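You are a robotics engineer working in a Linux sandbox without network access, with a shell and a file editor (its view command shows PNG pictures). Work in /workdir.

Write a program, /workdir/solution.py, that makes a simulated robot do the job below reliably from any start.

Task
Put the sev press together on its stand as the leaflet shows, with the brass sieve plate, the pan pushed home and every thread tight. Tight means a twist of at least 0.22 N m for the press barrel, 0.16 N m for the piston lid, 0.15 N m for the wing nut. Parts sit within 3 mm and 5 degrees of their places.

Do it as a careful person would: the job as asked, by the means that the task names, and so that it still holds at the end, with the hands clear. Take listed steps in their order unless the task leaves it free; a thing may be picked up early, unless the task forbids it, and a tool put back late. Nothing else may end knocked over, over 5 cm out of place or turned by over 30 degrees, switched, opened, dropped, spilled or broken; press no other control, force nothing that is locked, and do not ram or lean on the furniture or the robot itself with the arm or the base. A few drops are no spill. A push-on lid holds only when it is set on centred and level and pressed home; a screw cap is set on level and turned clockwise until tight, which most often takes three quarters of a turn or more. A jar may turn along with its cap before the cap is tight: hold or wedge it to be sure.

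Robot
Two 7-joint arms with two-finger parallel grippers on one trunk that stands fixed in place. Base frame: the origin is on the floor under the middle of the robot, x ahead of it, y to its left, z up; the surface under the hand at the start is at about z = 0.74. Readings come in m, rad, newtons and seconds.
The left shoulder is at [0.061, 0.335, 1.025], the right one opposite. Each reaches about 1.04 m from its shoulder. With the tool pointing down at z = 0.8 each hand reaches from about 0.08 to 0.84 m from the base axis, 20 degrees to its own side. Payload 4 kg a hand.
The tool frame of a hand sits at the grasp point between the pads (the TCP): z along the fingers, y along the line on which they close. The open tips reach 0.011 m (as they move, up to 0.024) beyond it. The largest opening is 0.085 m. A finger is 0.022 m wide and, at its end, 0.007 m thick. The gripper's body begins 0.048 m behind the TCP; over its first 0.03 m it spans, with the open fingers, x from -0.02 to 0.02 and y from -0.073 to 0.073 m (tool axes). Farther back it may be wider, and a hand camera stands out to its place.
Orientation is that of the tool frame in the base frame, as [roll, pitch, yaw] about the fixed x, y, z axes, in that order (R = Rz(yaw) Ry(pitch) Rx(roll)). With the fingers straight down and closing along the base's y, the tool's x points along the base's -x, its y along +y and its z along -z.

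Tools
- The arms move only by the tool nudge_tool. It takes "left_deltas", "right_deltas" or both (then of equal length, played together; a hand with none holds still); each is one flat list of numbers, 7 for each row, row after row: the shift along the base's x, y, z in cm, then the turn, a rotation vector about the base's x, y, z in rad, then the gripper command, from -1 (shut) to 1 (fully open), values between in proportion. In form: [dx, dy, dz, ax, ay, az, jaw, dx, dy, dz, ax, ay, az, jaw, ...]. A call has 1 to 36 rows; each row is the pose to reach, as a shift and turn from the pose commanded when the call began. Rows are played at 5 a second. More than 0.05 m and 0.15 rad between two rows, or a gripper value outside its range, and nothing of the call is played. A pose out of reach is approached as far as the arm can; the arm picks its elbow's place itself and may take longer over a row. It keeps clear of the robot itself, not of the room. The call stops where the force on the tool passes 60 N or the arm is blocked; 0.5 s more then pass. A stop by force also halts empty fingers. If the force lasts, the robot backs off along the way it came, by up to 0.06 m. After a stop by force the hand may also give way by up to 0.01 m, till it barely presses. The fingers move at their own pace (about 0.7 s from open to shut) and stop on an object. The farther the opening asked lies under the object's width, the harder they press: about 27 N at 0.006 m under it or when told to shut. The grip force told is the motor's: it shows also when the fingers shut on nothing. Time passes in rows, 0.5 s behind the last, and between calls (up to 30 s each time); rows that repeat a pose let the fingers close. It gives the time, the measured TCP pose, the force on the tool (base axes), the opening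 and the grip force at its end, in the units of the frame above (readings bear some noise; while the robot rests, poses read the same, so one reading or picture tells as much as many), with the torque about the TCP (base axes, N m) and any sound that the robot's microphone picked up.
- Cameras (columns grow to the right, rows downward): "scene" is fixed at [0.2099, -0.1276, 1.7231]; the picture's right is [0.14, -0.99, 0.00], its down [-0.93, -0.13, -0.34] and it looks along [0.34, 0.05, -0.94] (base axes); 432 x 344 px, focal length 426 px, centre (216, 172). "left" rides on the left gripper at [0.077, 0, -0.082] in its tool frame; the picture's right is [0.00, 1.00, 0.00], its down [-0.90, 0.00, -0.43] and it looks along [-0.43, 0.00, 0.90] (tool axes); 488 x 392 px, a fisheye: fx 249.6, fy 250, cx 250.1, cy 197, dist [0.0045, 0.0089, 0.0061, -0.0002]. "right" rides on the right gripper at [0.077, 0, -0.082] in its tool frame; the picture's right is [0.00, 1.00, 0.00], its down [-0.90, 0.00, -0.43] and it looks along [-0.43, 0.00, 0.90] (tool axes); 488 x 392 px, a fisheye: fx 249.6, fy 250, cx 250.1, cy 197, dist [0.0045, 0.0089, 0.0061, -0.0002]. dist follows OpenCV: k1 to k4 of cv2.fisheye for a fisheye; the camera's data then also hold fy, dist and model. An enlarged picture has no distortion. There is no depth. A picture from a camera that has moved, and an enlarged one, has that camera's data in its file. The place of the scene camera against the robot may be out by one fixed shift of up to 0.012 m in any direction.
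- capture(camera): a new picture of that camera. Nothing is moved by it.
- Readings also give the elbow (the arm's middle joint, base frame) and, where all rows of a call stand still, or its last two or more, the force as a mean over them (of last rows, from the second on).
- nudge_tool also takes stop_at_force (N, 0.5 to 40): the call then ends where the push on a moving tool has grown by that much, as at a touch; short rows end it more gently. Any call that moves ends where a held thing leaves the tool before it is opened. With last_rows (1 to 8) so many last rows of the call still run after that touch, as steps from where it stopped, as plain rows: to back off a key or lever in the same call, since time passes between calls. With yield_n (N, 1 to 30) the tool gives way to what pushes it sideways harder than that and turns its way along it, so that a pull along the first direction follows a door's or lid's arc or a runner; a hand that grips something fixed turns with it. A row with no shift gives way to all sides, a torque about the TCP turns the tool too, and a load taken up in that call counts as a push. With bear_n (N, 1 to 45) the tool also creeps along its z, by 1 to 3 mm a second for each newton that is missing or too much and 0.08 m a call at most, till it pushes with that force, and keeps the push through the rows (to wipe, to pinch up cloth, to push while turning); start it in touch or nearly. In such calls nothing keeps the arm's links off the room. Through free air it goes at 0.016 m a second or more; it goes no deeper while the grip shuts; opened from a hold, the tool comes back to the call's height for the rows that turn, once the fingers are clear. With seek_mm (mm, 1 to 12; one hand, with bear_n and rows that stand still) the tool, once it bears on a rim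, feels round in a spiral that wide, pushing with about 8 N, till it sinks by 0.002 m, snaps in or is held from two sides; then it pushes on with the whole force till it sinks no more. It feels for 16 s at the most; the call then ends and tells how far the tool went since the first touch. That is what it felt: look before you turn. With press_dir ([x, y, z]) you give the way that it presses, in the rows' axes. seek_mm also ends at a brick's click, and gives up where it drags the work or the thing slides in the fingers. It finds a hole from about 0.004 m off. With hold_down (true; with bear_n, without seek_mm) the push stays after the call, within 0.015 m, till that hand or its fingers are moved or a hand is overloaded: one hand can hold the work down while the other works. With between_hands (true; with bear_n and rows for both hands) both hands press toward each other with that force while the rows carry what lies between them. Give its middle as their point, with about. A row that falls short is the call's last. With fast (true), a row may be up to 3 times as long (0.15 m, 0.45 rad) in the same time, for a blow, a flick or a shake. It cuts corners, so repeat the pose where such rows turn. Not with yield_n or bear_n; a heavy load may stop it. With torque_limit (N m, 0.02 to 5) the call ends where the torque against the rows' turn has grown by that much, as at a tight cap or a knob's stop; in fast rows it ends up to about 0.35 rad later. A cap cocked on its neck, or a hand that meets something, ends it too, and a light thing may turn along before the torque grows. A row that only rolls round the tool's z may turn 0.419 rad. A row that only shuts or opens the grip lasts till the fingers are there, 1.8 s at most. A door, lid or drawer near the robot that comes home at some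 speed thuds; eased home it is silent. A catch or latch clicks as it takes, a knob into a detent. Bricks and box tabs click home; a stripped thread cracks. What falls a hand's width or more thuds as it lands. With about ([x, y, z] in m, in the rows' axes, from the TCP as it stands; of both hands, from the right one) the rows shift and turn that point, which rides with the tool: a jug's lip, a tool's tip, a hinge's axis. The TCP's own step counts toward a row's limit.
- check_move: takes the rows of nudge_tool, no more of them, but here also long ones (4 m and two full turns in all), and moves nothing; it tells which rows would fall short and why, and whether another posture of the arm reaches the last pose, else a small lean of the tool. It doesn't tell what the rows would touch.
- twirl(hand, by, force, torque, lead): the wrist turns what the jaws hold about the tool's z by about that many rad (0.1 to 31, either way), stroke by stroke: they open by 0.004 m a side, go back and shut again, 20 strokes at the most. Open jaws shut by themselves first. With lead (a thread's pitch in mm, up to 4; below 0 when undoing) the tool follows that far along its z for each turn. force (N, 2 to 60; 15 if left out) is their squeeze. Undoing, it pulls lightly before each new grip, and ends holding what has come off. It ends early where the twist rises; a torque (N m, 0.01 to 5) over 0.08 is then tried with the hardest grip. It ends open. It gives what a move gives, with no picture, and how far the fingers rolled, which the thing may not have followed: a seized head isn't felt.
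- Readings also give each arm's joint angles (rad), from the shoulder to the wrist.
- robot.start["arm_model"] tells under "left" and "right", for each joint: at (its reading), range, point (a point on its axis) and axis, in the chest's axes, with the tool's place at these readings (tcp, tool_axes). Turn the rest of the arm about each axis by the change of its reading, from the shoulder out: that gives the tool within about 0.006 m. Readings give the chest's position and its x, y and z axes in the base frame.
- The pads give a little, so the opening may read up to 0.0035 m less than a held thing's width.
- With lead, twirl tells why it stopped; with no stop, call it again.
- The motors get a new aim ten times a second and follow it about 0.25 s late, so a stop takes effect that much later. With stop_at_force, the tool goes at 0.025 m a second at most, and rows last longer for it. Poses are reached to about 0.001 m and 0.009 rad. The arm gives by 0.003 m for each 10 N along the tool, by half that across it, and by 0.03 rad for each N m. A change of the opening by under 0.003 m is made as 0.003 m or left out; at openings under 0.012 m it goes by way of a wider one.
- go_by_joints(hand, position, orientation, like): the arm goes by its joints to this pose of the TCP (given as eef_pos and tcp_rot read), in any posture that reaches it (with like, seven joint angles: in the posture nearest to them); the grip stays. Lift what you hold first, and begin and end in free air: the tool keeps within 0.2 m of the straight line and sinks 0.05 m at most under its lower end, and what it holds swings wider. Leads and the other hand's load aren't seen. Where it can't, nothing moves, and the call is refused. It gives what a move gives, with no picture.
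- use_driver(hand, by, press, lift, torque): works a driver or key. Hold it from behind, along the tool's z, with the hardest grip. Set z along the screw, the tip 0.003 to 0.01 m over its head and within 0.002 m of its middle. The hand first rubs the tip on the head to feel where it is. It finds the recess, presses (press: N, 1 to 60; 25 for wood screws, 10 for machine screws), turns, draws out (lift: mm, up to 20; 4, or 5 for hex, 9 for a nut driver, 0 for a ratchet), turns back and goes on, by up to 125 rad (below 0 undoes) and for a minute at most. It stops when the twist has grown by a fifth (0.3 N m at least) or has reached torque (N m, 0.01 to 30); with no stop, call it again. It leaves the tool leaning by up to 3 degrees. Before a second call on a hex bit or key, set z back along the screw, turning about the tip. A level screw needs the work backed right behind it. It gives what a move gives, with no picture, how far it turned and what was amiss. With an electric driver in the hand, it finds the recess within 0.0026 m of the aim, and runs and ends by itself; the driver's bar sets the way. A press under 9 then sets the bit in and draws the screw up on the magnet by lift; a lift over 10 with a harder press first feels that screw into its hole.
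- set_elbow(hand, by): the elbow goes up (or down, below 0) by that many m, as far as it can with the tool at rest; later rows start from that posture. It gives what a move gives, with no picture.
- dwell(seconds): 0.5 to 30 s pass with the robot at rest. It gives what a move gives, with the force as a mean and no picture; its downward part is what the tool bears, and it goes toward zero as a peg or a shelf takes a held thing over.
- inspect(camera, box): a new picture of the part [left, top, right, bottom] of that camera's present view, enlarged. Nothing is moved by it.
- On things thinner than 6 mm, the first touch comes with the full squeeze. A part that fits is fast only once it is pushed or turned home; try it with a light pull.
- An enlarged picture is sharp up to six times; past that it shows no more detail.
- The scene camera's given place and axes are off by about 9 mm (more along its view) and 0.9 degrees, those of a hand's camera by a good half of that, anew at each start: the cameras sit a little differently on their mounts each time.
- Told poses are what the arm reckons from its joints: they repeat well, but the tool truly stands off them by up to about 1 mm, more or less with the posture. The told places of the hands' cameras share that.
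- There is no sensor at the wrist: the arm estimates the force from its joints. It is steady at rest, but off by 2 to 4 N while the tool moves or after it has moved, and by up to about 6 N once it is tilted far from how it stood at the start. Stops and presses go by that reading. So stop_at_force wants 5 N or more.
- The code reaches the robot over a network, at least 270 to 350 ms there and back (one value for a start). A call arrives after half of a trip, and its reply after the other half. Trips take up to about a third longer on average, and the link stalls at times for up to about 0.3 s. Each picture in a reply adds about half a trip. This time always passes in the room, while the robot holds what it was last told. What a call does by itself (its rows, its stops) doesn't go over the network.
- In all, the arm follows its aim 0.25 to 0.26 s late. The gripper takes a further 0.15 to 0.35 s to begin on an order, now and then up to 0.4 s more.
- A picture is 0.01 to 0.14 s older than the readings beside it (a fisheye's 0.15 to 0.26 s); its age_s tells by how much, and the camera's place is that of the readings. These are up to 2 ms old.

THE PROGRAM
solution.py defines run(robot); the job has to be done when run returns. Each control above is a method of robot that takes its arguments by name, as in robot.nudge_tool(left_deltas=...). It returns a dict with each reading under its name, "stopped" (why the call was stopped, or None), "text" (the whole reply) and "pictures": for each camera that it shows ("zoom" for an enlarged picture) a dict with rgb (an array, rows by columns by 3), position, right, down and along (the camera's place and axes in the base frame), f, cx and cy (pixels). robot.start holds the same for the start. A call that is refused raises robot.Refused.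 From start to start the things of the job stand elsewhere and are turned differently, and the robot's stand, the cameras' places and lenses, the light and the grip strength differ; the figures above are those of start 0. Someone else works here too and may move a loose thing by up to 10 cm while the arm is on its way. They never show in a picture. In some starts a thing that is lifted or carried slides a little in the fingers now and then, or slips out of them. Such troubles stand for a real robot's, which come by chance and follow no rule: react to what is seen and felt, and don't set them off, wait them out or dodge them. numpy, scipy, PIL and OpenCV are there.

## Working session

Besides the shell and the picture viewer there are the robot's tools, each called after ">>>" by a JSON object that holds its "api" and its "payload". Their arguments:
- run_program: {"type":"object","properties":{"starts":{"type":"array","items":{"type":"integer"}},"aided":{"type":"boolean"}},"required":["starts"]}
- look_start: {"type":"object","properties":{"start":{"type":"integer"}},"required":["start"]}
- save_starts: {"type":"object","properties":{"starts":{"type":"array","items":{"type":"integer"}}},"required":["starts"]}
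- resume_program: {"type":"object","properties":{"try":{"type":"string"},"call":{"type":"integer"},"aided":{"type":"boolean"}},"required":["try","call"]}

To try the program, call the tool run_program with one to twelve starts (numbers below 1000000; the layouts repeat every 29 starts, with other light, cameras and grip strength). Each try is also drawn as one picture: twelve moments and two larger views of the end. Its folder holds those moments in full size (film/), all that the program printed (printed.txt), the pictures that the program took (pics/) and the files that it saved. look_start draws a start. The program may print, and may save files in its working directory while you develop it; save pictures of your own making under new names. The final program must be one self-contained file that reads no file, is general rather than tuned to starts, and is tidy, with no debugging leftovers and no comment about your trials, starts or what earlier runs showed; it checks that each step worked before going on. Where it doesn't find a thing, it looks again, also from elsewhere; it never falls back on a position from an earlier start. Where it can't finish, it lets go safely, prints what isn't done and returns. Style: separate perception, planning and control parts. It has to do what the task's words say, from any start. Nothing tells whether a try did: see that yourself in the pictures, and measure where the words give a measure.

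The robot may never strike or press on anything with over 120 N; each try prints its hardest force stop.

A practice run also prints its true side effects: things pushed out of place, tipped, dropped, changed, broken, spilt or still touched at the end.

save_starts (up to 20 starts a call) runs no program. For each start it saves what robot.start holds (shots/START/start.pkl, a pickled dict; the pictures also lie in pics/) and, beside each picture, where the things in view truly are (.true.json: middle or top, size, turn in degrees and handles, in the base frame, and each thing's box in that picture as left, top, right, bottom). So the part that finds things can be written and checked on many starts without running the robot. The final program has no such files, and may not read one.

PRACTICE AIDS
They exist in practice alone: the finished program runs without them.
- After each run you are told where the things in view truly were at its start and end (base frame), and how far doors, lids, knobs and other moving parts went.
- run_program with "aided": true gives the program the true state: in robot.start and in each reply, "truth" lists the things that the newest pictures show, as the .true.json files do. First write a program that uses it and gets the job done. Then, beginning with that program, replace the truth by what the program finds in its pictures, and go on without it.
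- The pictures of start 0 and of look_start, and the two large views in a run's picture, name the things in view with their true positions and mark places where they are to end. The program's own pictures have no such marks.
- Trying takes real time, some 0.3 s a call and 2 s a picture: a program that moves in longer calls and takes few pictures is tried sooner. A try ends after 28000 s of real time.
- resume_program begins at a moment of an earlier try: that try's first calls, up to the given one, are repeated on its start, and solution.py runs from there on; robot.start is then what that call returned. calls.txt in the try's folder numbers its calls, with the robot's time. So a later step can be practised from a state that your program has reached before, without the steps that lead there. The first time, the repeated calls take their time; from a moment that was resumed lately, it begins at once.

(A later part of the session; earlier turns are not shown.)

```bash
cd /workdir; ls -R runs/004_start0; head -50 runs/004_start0/printed.txt; cat runs/004_start0/calls.txt
```

```text
runs/004_start0:
calls.txt
film
film.png
pics
printed.txt
solution.py

runs/004_start0/film:
00_0s.png
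01_0s.png
02_0s.png
03_0s.png
04_0s.png
05_0s.png
06_5s.png
07_5s.png
08_5s.png
09_5s.png
10_5s.png
11_5s.png

runs/004_start0/pics:
000_left.json
000_left.png
000_right.json
000_right.png
000_scene.json
000_scene.png
002_left.json
002_left.png
003_zoom.json
003_zoom.png
004_zoom.json
004_zoom.png
005_zoom.json
005_zoom.png
006_zoom.json
006_zoom.png
007_zoom.json
007_zoom.png
clock: 1.9
left_eef_pos: [0.6195, -0.0, 1.0495]
left_tcp_rot: [3.14, 0.496, 3.136]
left_contact_force: [2.3, 1.3, 0.9]
left_ft_torque: [-0.37, 0.33, -0.1]
left_opening: 0.0853
left_grasp_force: 0.0
left_joint angles: [0.52, 0.569, -0.278, 1.21, 0.548, 1.052, 2.222]
left_elbow: [0.259, 0.2228, 1.38]
right_eef_pos: [0.4229, -0.3422, 1.0932]
right_tcp_rot: [-3.142, 0.002, 3.141]
right_contact_force: [0.1, 0.4, -0.3]
right_ft_torque: [-0.04, -0.02, -0.01]
right_opening: 0.0853
right_grasp_force: 0.0
right_joint angles: [2.054, -0.641, 1.347, 1.604, 0.627, 1.676, 2.457]
right_elbow: [0.1839, -0.544, 1.3661]
left joints allow a turn about the tool's z of: [1.047, -6.109]
chest position: [-0.0, -0.0, 1.0246]
chest axes: [[1.0, -0.0001, 0.0], [0.0001, 1.0, 0.0], [0.0, 0.0, 1.0]]
dict_keys(['stopped', 'text', 'clock', 'left_eef_pos', 'left_tcp_rot', 'left_contact_force', 'left_ft_torque', 'left_opening', 'left_grasp_force', 'left_joint angles', 'left_elbow', 'right_eef_pos', 'right_tcp_rot', 'right_contact_force', 'right_ft_torque', 'right_opening', 'right_grasp_force', 'right_joint angles', 'right_elbow', "left joints allow a turn about the tool's z of", 'chest position', 'chest axes', 'truth', 'pictures']) dict_keys([])
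taken
dict_keys(['stopped', 'text', 'taken', 'truth', 'pictures'])
1.27 times; it has an f, cx and cy of its own
{'position': array([5.1220e-01, 4.0000e-04, 1.0837e+00]), 'right': array([ 3.9e-03,  1.0e+00, -3.0e-04]), 'down': array([ 0.5888, -0.002 ,  0.8083]), 'along': array([ 0.8083, -0.0032, -0.5887]), 'f': 316.6, 'cx': 244.0, 'cy': 275.9, 'age_s': 0.228, 'rgb': (488, 488, 3)}
3.46 times; it has an f, cx and cy of its own
{'position': array([5.1220e-01, 3.0000e-04, 1.0838e+00]), 'right': array([ 3.8e-03,  1.0e+00, -4.0e-04]), 'down': array([ 0.5888, -0.0019,  0.8083]), 'along': array([ 0.8083, -0.0032, -0.5887]), 'f': 863.4, 'cx': 488.3, 'cy': 517.8, 'age_s': 0.242, 'rgb': (488, 488, 3)}
3.46 times; it has an f, cx and cy of its own
{'position': array([5.1220e-01, 3.0000e-04, 1.0837e+00]), 'right': array([ 3.8e-03,  1.0e+00, -3.0e-04]), 'down': array([ 0.5889, -0.002 ,  0.8082]), 'along': array([ 0.8082, -0.0032, -0.5888]), 'f': 863.4, 'cx': 0.3, 'cy': 517.8, 'age_s': 0.231, 'rgb': (488, 488, 3)}
3.65 times; it has an f, cx and cy of its own
{'position': array([5.1220e-01, 3.0000e-04, 1.0837e+00]), 'right': array([ 3.8e-03,  1.0e+00, -3.0e-04]), 'down': array([ 0.5889, -0.002 ,  0.8082]), 'along': array([ 0.8082, -0.0032, -0.5888]), 'f': 912.0, 'cx': 488.3, 'cy': 157.2, 'age_s': 0.245, 'rgb': (488, 488, 3)}
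3.65 times; it has an f, cx and cy of its own
{'position': array([5.1220e-01, 3.0000e-04, 1.0837e+00]), 'right': array([ 3.8e-03,  1.0e+00, -3.0e-04]), 'down': array([ 0.5889, -0.002 ,  0.8082]), 'along': array([ 0.8082, -0.0032, -0.5888]), 'f': 912.0, 'cx': 0.3, 'cy': 157.2, 'age_s': 0.228, 'rgb': (488, 488, 3)}
1 1.9 s nudge_tool
2 2.2 s capture
3 2.8 s inspect
4 3.2 s inspect
5 3.7 s inspect
6 4.2 s inspect
7 4.8 s inspect
```

View /workdir/runs/004_start0/film.png

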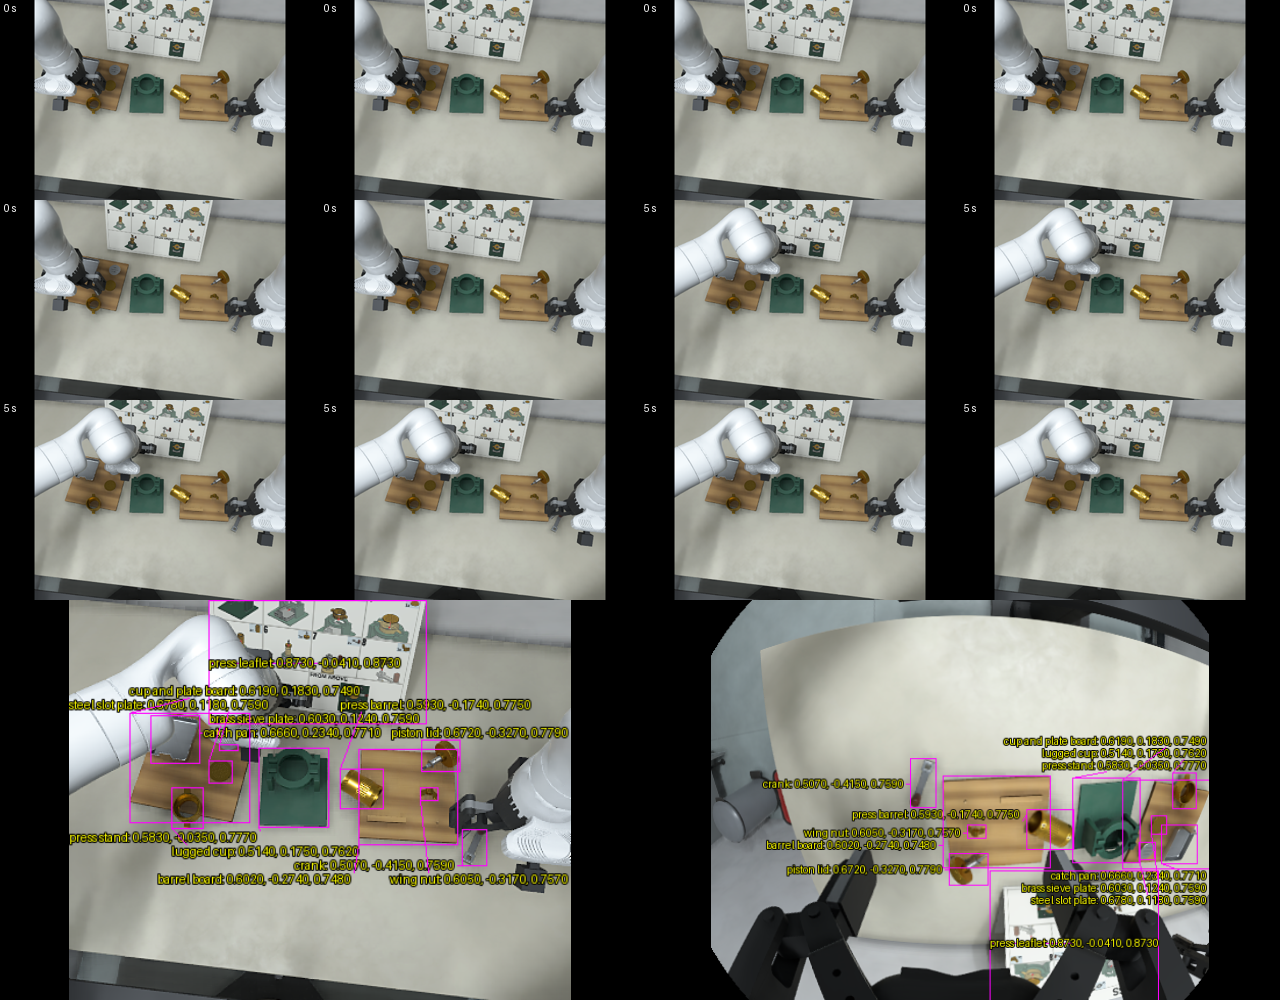

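```bash
cd /workdir; python3 -c "
from PIL import Image
im=Image.new('RGB',(488*3,488*2))
for i,f in enumerate(['002_left','003_zoom','004_zoom','005_zoom','006_zoom','007_zoom']):
    im.paste(Image.open(f'runs/004_start0/pics/{f}.png').rotate(180),((i%3)*488,(i//3)*488))
im.save('v/a.png')"
```

```text
(no output)
```

View /workdir/v/a.png

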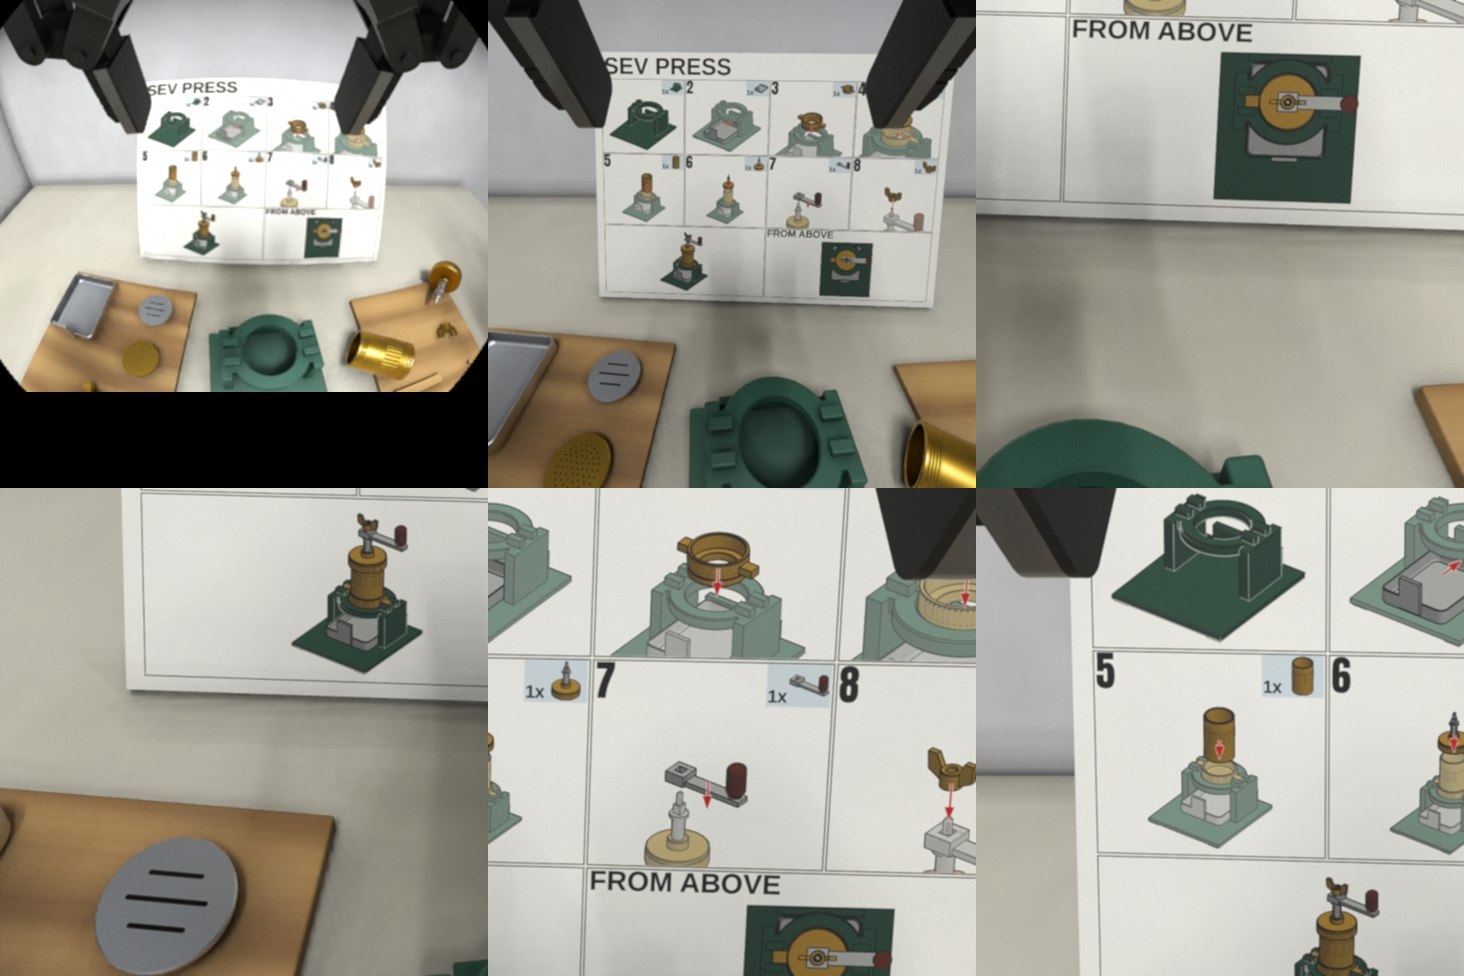

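```bash
cd /workdir; cat > dev.py <<'E'
import numpy as np, os, sys, pickle
from PIL import Image
from scipy.spatial.transform import Rotation as Rot
D=Rot.from_euler('xyz',[np.pi,0,np.pi])
CAMP=np.array([0.077,0,-0.082]); CAMA=np.array([-0.43,0,0.90]); CAMA/=np.linalg.norm(CAMA)
def fish_proj(c,P):
    v=np.atleast_2d(P)-c['position']
    x,y,z=v@c['right'],v@c['down'],v@c['along']
    if c.get('model')=='fisheye':
        r=np.hypot(x,y); th=np.arctan2(r,z); k=c['dist']
        td=th*(1+k[0]*th**2+k[1]*th**4+k[2]*th**6+k[3]*th**8)
        s=td/np.maximum(r,1e-9)
        return np.stack([c['cx']+c['f']*x*s,c['cy']+c['fy']*y*s],1)
    return np.stack([c['cx']+c['f']*x/z,c['cy']+c['f']*y/z],1)
class Dev:
    def __init__(s,robot):
        s.robot=robot; s.r=robot.start; s.n=0
        s.cam={h:robot.start['pictures'].get(h) for h in('left','right')}
    def pose(s,h): return np.array(s.r[h+'_eef_pos']), Rot.from_euler('xyz',s.r[h+'_tcp_rot'])
    def move(s,h,p,R,jaw=1,step=0.045,**kw):
        p0,R0=s.pose(h)
        d=np.array(p)-p0; rv=(R*R0.inv()).as_rotvec()
        n=int(max(np.linalg.norm(d)/step,np.linalg.norm(rv)/0.14))+1
        rows=[]
        for i in range(1,n+1): rows+=list(d*100*i/n)+list(rv*i/n)+[jaw]
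        s.r=s.robot.nudge_tool(**{h+'_deltas':[float(x) for x in rows]},**kw)
        if s.r['stopped']: print('STOPPED',s.r['stopped'])
        e=np.linalg.norm(s.pose(h)[0]-p)
        if e>0.003: print('short',e,s.r['text'][:300])
        return s.r
    def aim(s,h,P,R,dist,jaw=1):
        p=np.array(P)-R.apply(CAMA)*dist-R.apply(CAMP)
        return s.move(h,p,R,jaw)
    def cap(s,h,name=None):
        c=s.robot.capture(camera=h); s.truth=c.get('truth'); c=c['pictures'][h]; s.cam[h]=c
        if name: s.save(name,c)
        return c
    def save(s,name,c):
        c=dict(c); c['truth']=getattr(s,'truth',None)
        pickle.dump(c,open(name+'.pkl','wb')); Image.fromarray(c['rgb']).save(name+'.png')
    def zoom(s,h,P,rad,name=None):
        c=s.cam[h]; u=fish_proj(c,np.array(P))[0]; w=c['f']*rad/np.linalg.norm(np.array(P)-c['position'])
        w=max(w,488/12)
        box=[int(max(0,u[0]-w)),int(max(0,u[1]-w)),int(min(488,u[0]+w)),int(min(392,u[1]+w))]
        z=s.robot.inspect(camera=h,box=box); s.truth=z.get('truth'); z=z['pictures']['zoom']
        if name: s.save(name,z)
        return z
E
cat > mont.py <<'E'
import sys
from PIL import Image
args=sys.argv[1:]; rot=0; cols=3; sc=1
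while args[0].startswith('-'):
    a=args.pop(0)
    if a=='-r': rot=180
    elif a[1]=='c': cols=int(a[2:])
    elif a[1]=='s': sc=float(a[2:])
ims=[Image.open(f).convert('RGB').rotate(rot) for f in args]
ims=[i.resize((int(i.width*sc),int(i.height*sc)),Image.LANCZOS) for i in ims]
W=max(i.width for i in ims);H=max(i.height for i in ims)
cols=min(cols,len(ims))
im=Image.new('RGB',(W*cols,H*((len(ims)+cols-1)//cols)))
for k,i in enumerate(ims): im.paste(i,((k%cols)*W,(k//cols)*H))
im.save('/workdir/v/a.png')
E
cat > solution.py <<'E'
import sys; sys.path.insert(0,'/workdir')
from dev import *
def run(robot):
    d=Dev(robot)
    R=Rot.from_rotvec([0,-0.6,0])*D
    d.move('left',[0.68,-0.04,1.06],R)
    c=d.cap('left','lf')
    # leaflet plane from the earlier view: bottom edge near x=0.777,z=0.74; top x=0.93,z=1.0
    for i,(z,ys) in enumerate([(0.925,[0.11,0.01,-0.09,-0.19]),(0.855,[0.11,0.01,-0.09,-0.19]),(0.785,[0.06,-0.14])]):
        for j,y in enumerate(ys):
            d.zoom('left',[0.777+(z-0.74)*0.6,y,z],0.06,f'L{i}{j}')
E
```

```text
(no output)
```

>>> {"api": "run_program", "payload": {"starts": [0], "aided": true}}

```text
start 0: the program ran to its end; ended at 9 s after 12 calls; force stops 0; side effects: none; picture: runs/005_start0/film.png
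truly, at the start (base frame, m): press stand middle [0.583, -0.035, 0.777], turned -85.0 degrees; catch pan middle [0.666, 0.234, 0.771], turned -95.0 degrees; lugged cup middle [0.514, 0.175, 0.762], turned -169.0 degrees; brass sieve plate middle [0.603, 0.124, 0.759], turned -95.0 degrees; crank middle [0.507, -0.415, 0.759], turned -22.0 degrees; press barrel middle [0.593, -0.174, 0.775], turned 136.0 degrees; piston lid middle [0.672, -0.327, 0.779], turned -161.0 degrees; wing nut middle [0.605, -0.317, 0.757], turned -98.0 degrees; barrel board middle [0.602, -0.274, 0.748], turned -87.0 degrees; cup and plate board middle [0.619, 0.183, 0.749], turned -95.0 degrees; steel slot plate middle [0.678, 0.118, 0.759], turned -95.0 degrees
truly, at the end (base frame, m): press stand middle [0.583, -0.035, 0.777], turned -85.0 degrees; catch pan middle [0.666, 0.234, 0.771], turned -95.0 degrees; lugged cup middle [0.514, 0.175, 0.762], turned -169.0 degrees; brass sieve plate middle [0.603, 0.124, 0.759], turned -95.0 degrees; crank middle [0.507, -0.415, 0.759], turned -22.0 degrees; press barrel middle [0.593, -0.174, 0.775], turned 136.0 degrees; piston lid middle [0.672, -0.327, 0.779], turned -161.0 degrees; wing nut middle [0.605, -0.317, 0.757], turned -98.0 degrees; press leaflet middle [0.873, -0.041, 0.873], turned -92.0 degrees; steel slot plate middle [0.678, 0.118, 0.759], turned -95.0 degrees; cup and plate board middle [0.619, 0.183, 0.749], turned -95.0 degrees; barrel board middle [0.602, -0.274, 0.748], turned -87.0 degrees
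```

```bash
cd /workdir/runs/005_start0; python3 ../../mont.py -r -c4 L0?.png L1?.png L2?.png lf.png
```

```text
(no output)
```

View /workdir/v/a.png

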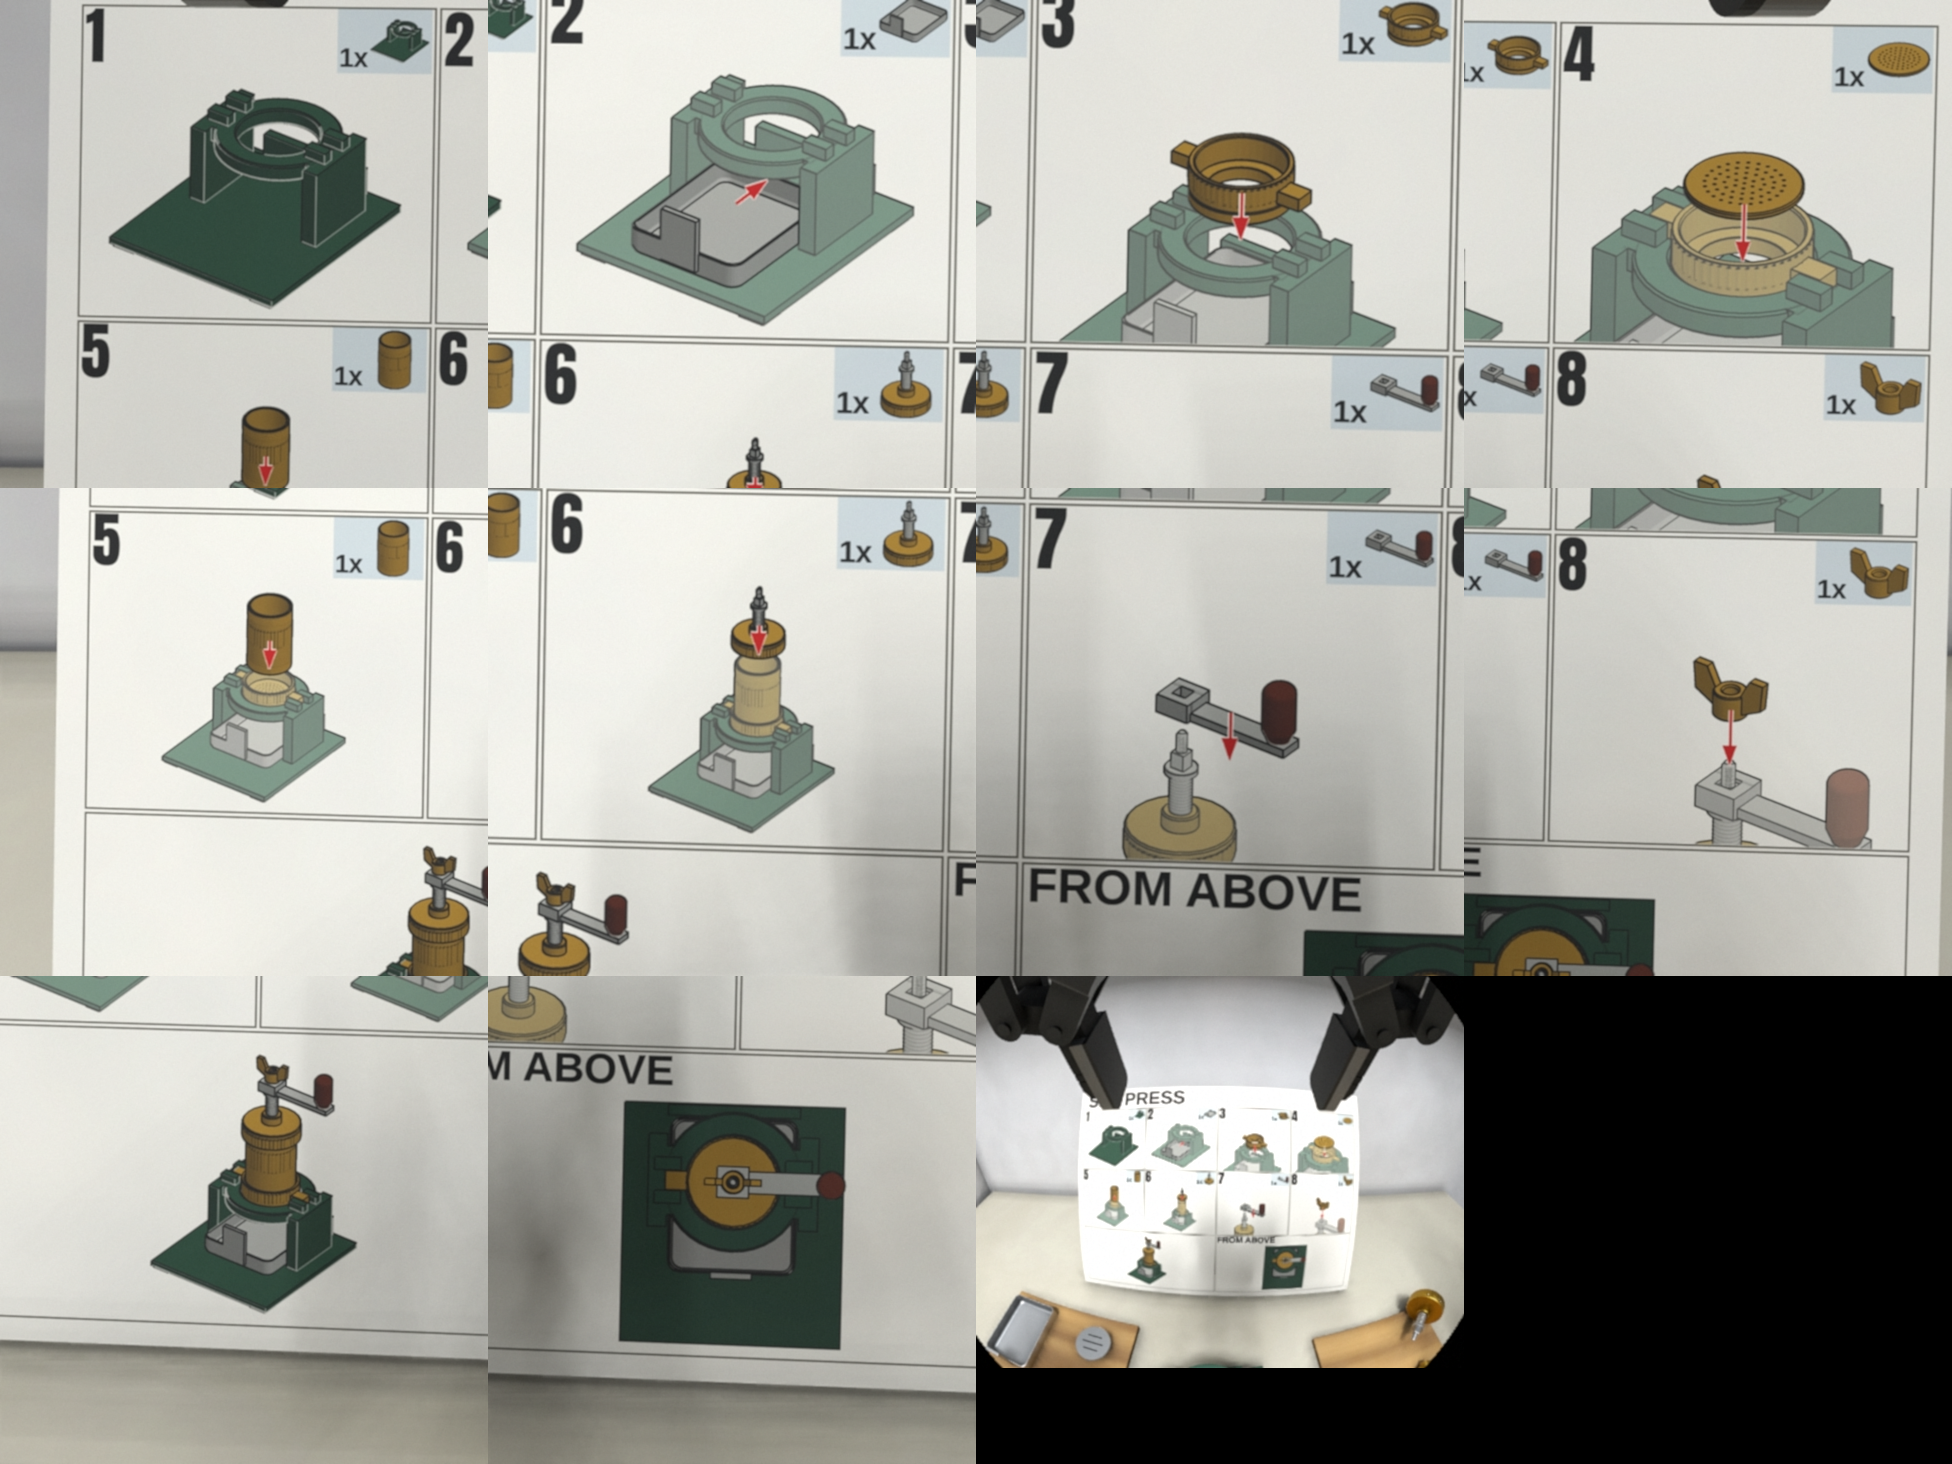

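```bash
cd /workdir; cat > solution.py <<'E'
import sys; sys.path.insert(0,'/workdir')
from dev import *
def run(robot):
    d=Dev(robot)
    print(robot.start['truth'])
    T={t['name']:np.array(t['centre']) for t in robot.start['truth']}
    top=Rot.from_rotvec([0,0.446,0])*D
    low=Rot.from_rotvec([0,-0.2,0])*D
    Z=lambda a:Rot.from_rotvec([0,0,a])
    for h,names in(('left',[('press stand',0.1),('catch pan',0.075),('lugged cup',0.05),('brass sieve plate',0.035)]),('right',[('press barrel',0.055),('piston lid',0.055),('wing nut',0.03),('crank',0.055)])):
        for n,rad in names:
            k=n.split()[-1]
            for i,R in enumerate([top,low,Z(0.8 if h=='right' else -0.8)*low]):
                d.aim(h,T[n],R,0.25 if k=='stand' else 0.21)
                d.cap(h,f'{k}{i}f'); d.zoom(h,T[n],rad,f'{k}{i}')
        d.move(h,[0.45,0.3 if h=='left' else -0.3,1.05],D)
E
```

```text
(no output)
```

>>> {"api": "run_program", "payload": {"starts": [0], "aided": true}}

```text
start 0: the program ran to its end; ended at 94 s after 74 calls; force stops 0; side effects: none; picture: runs/006_start0/film.png
truly, at the start (base frame, m): press stand middle [0.583, -0.035, 0.777], turned -85.0 degrees; catch pan middle [0.666, 0.234, 0.771], turned -95.0 degrees; lugged cup middle [0.514, 0.175, 0.762], turned -169.0 degrees; brass sieve plate middle [0.603, 0.124, 0.759], turned -95.0 degrees; crank middle [0.507, -0.415, 0.759], turned -22.0 degrees; press barrel middle [0.593, -0.174, 0.775], turned 136.0 degrees; piston lid middle [0.672, -0.327, 0.779], turned -161.0 degrees; wing nut middle [0.605, -0.317, 0.757], turned -98.0 degrees; barrel board middle [0.602, -0.274, 0.748], turned -87.0 degrees; cup and plate board middle [0.619, 0.183, 0.749],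 turned -95.0 degrees; steel slot plate middle [0.678, 0.118, 0.759], turned -95.0 degrees
truly, at the end (base frame, m): press stand middle [0.583, -0.035, 0.777], turned -85.0 degrees; catch pan middle [0.666, 0.234, 0.771], turned -95.0 degrees; lugged cup middle [0.514, 0.175, 0.762], turned -169.0 degrees; brass sieve plate middle [0.603, 0.124, 0.759], turned -95.0 degrees; crank middle [0.507, -0.415, 0.759], turned -22.0 degrees; press barrel middle [0.593, -0.174, 0.775], turned 136.0 degrees; piston lid middle [0.672, -0.327, 0.779], turned -161.0 degrees; wing nut middle [0.605, -0.317, 0.757], turned -98.0 degrees; barrel board middle [0.602, -0.274, 0.748], turned -87.0 degrees; cup and plate board middle [0.619, 0.183, 0.749], turned -95.0 degrees; steel slot plate middle [0.678, 0.118, 0.759], turned -95.0 degrees
0.757], 'size': [0.036, 0.015, 0.021], 'yaw': -98.0, 'tilt': 90, 'foot_top_z': [0.75, 0.765]}, {'name': 'barrel board', 'centre': [0.602, -0.274, 0.748], 'size': [0.2, 0.2, 0.017], 'yaw': -87.0, 'tilt': 0, 'foot_top_z': [0.74, 0.757]}, {'name': 'cup and plate board', 'centre': [0.619, 0.183, 0.749], 'size': [0.22, 0.22, 0.018], 'yaw': -95.0, 'tilt': 0, 'foot_top_z': [0.74, 0.758]}, {'name': 'steel slot plate', 'centre': [0.678, 0.118, 0.759], 'size': [0.049, 0.049, 0.003], 'yaw': -95.0, 'tilt': 0, 'foot_top_z': [0.758, 0.761]}]
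short 0.07659763389189717 clock: 2.5
left_eef_pos: [0.5708, 0.0036, 0.967]
left_tcp_rot: [-3.141, -0.326, 3.14]
left_contact_force: [-1.3, 1.7, 0.7]
left_ft_torque: [-0.22, -0.2, 0.13]
left_opening: 0.0853
left_grasp_force: 0.0
left_joint angles: [0.469, 1.162, -0.22, 0.202, 0.026, 2.061, 2.566]
left_elbow: [0.406, 0.1598, 1
short 0.05820606584404184 clock: 13.4
left_eef_pos: [0.667, 0.1868, 0.8816]
left_tcp_rot: [-3.1, -0.313, 2.965]
left_contact_force: [1.3, -0.1, 1.0]
left_ft_torque: [0.01, 0.14, 0.12]
left_opening: 0.0853
left_grasp_force: 0.1
left_joint angles: [0.183, 1.33, -0.513, 0.113, 0.436, 2.021, 3.054]
left_elbow: [0.4619, 0.2621, 1
short 0.009495305618793142 clock: 35.5
left_eef_pos: [0.6287, 0.1283, 0.8622]
left_tcp_rot: [-3.131, -0.412, 3.093]
left_contact_force: [-1.2, 1.0, 1.7]
left_ft_torque: [-0.2, -0.07, 0.15]
left_opening: 0.0853
left_grasp_force: 0.0
left_joint angles: [0.237, 1.377, -0.925, 0.161, 0.754, 2.053, 2.78]
left_elbow: [0.4618, 0.241
short 0.029020196145006963 clock: 49.3
left_eef_pos: [0.4507, 0.3005, 1.0494]
left_tcp_rot: [-3.14, 0.002, 3.14]
left_contact_force: [-0.1, 0.5, 1.7]
left_ft_torque: [-0.26, 0.05, 0.12]
left_opening: 0.0853
left_grasp_force: 0.1
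left_joint angles: [-0.792, 0.517, -1.353, 1.587, 0.506, 1.447, 2.548]
left_elbow: [0.1949, 0.4808
short 0.04233159862961784 clock: 60.1
left_eef_pos: [0.4507, 0.3006, 1.0495]
left_tcp_rot: [-3.14, 0.002, 3.14]
left_contact_force: [0.4, 2.7, 1.9]
left_ft_torque: [-0.63, 0.15, 0.08]
left_opening: 0.0853
left_grasp_force: 0.0
left_joint angles: [-0.792, 0.515, -1.353, 1.587, 0.506, 1.447, 2.548]
left_elbow: [0.194, 0.481, 1
short 0.0038636593882423304 clock: 67.2
left_eef_pos: [0.4506, 0.3009, 1.0494]
left_tcp_rot: [-3.14, 0.002, 3.14]
left_contact_force: [0.9, 1.2, 3.3]
left_ft_torque: [-0.35, 0.18, 0.01]
left_opening: 0.0853
left_grasp_force: 0.1
left_joint angles: [-0.794, 0.515, -1.353, 1.587, 0.506, 1.447, 2.548]
left_elbow: [0.194, 0.481, 1
```

```bash
cd /workdir/runs/006_start0; python3 ../../mont.py -r -c3 stand?.png pan?.png cup?.png; cp ../../v/a.png ../../v/b.png;  python3 ../../mont.py -r -c3 barrel?.png lid?.png nut?.png crank?.png
```

```text
(no output)
```

View /workdir/v/b.png

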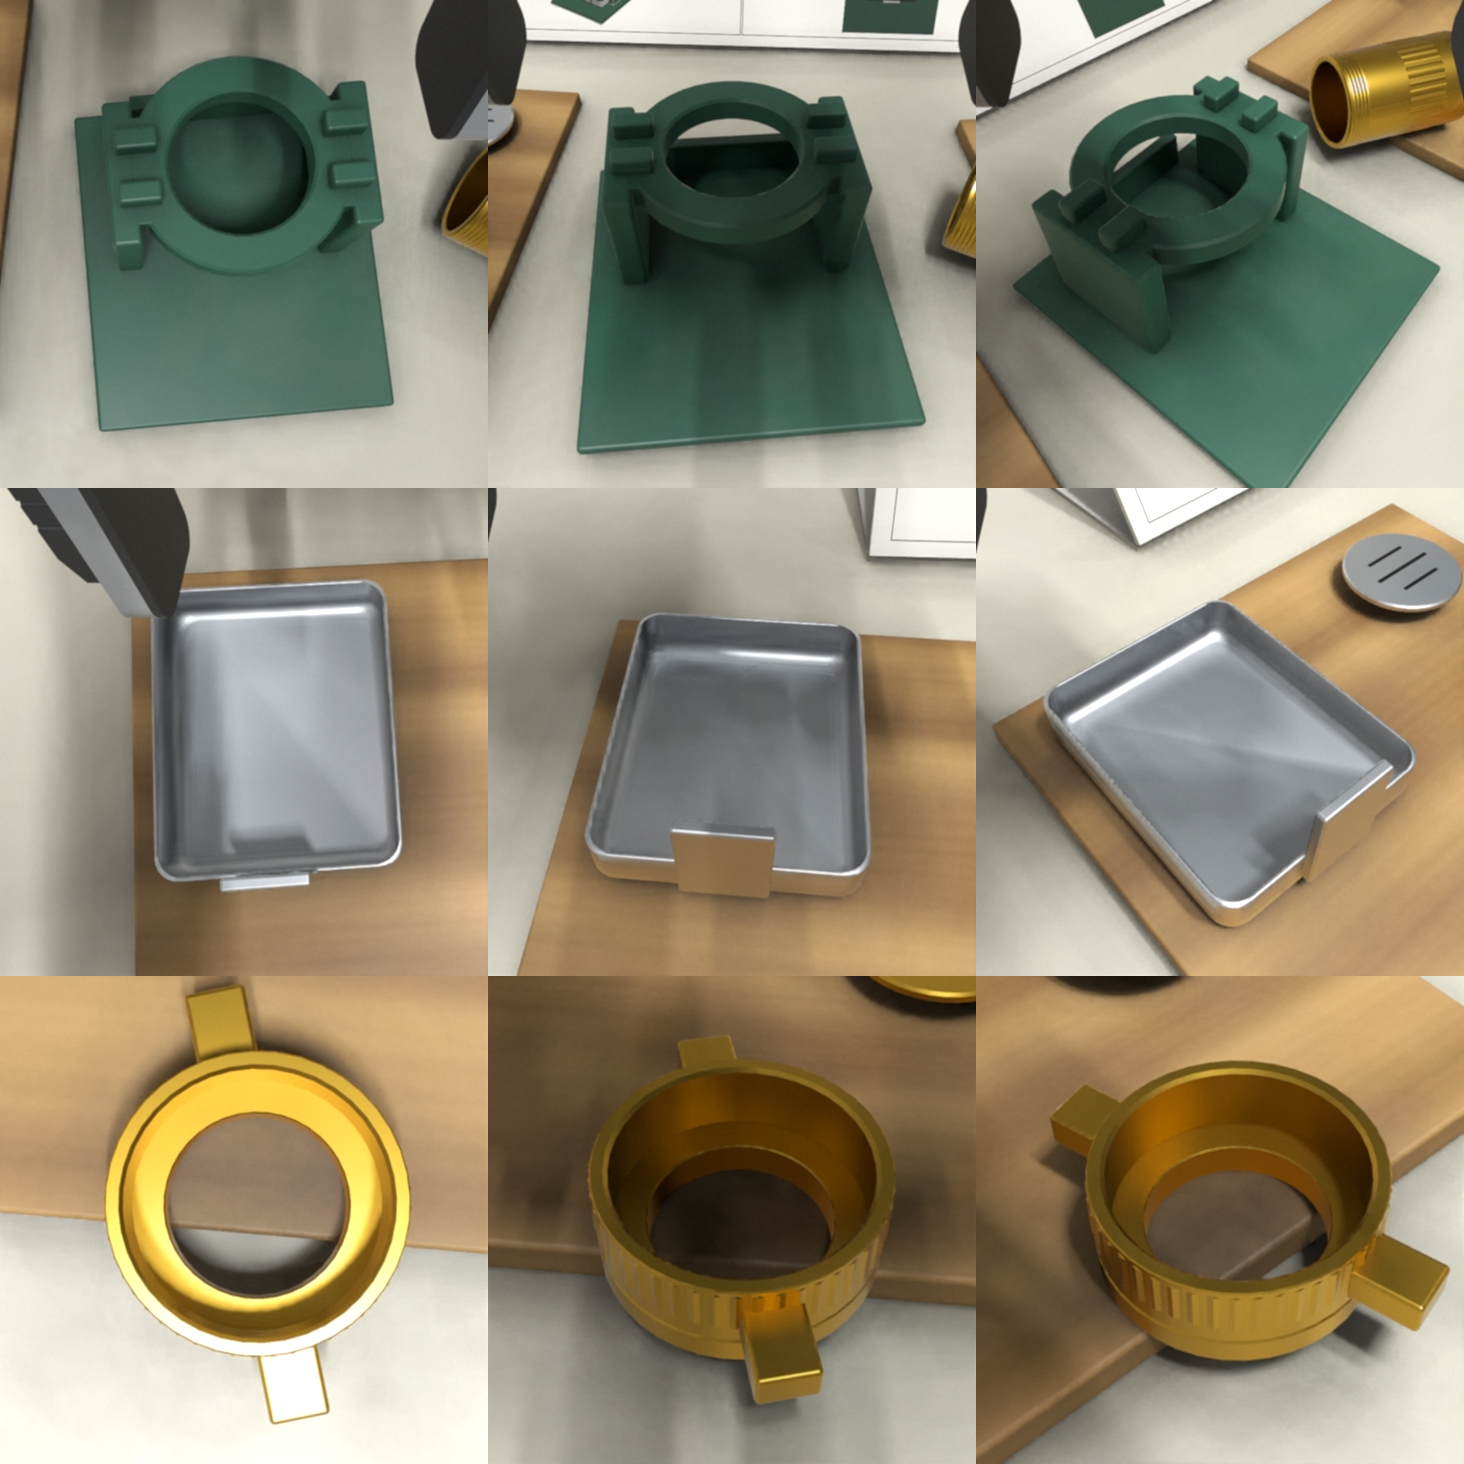

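View /workdir/v/a.png

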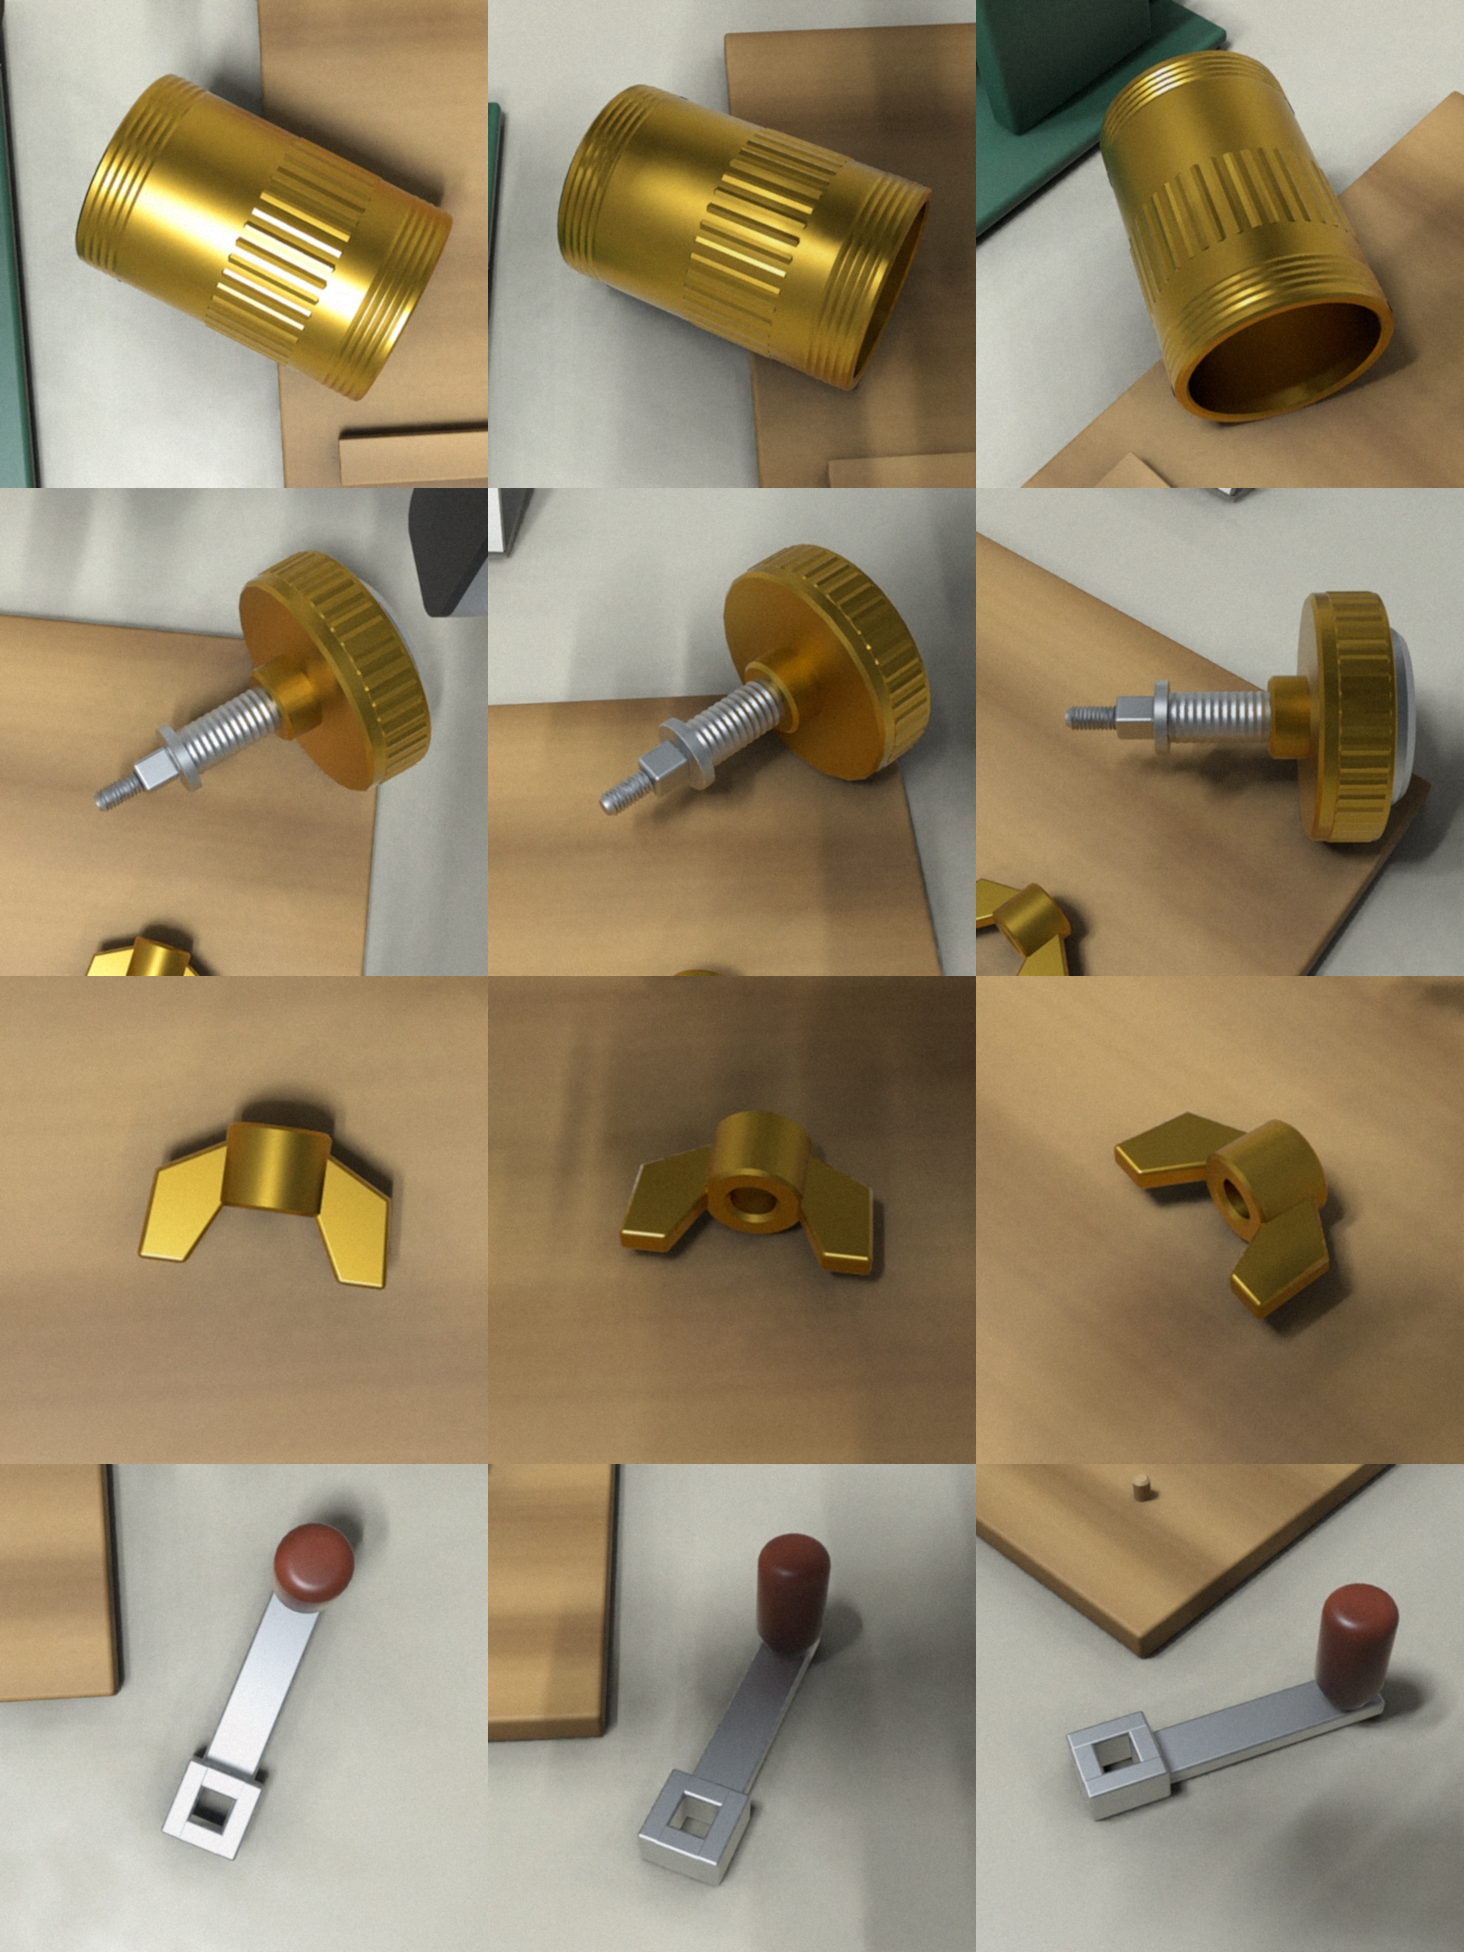

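```bash
cd /workdir; python3 -c "
from PIL import Image
W,H=488,200
im=Image.new('RGB',(W*4,H*8))
for i in range(29):
    im.paste(Image.open(f'shots/{i}/pics/000_right.png').crop((0,110,488,310)).rotate(180),((i%4)*W,(i//4)*H))
im.save('v/a.png')
"; python3 -c "import cv2,scipy,numpy;print(cv2.__version__,scipy.__version__,numpy.__version__)"; python3 -m pip list 2>/dev/null | head -60; free -g
```

```text
4.12.0 1.16.1 2.3.5
               total        used        free      shared  buff/cache   available
Mem:               3           0           3           0           0           3
Swap:              0           0           0
```

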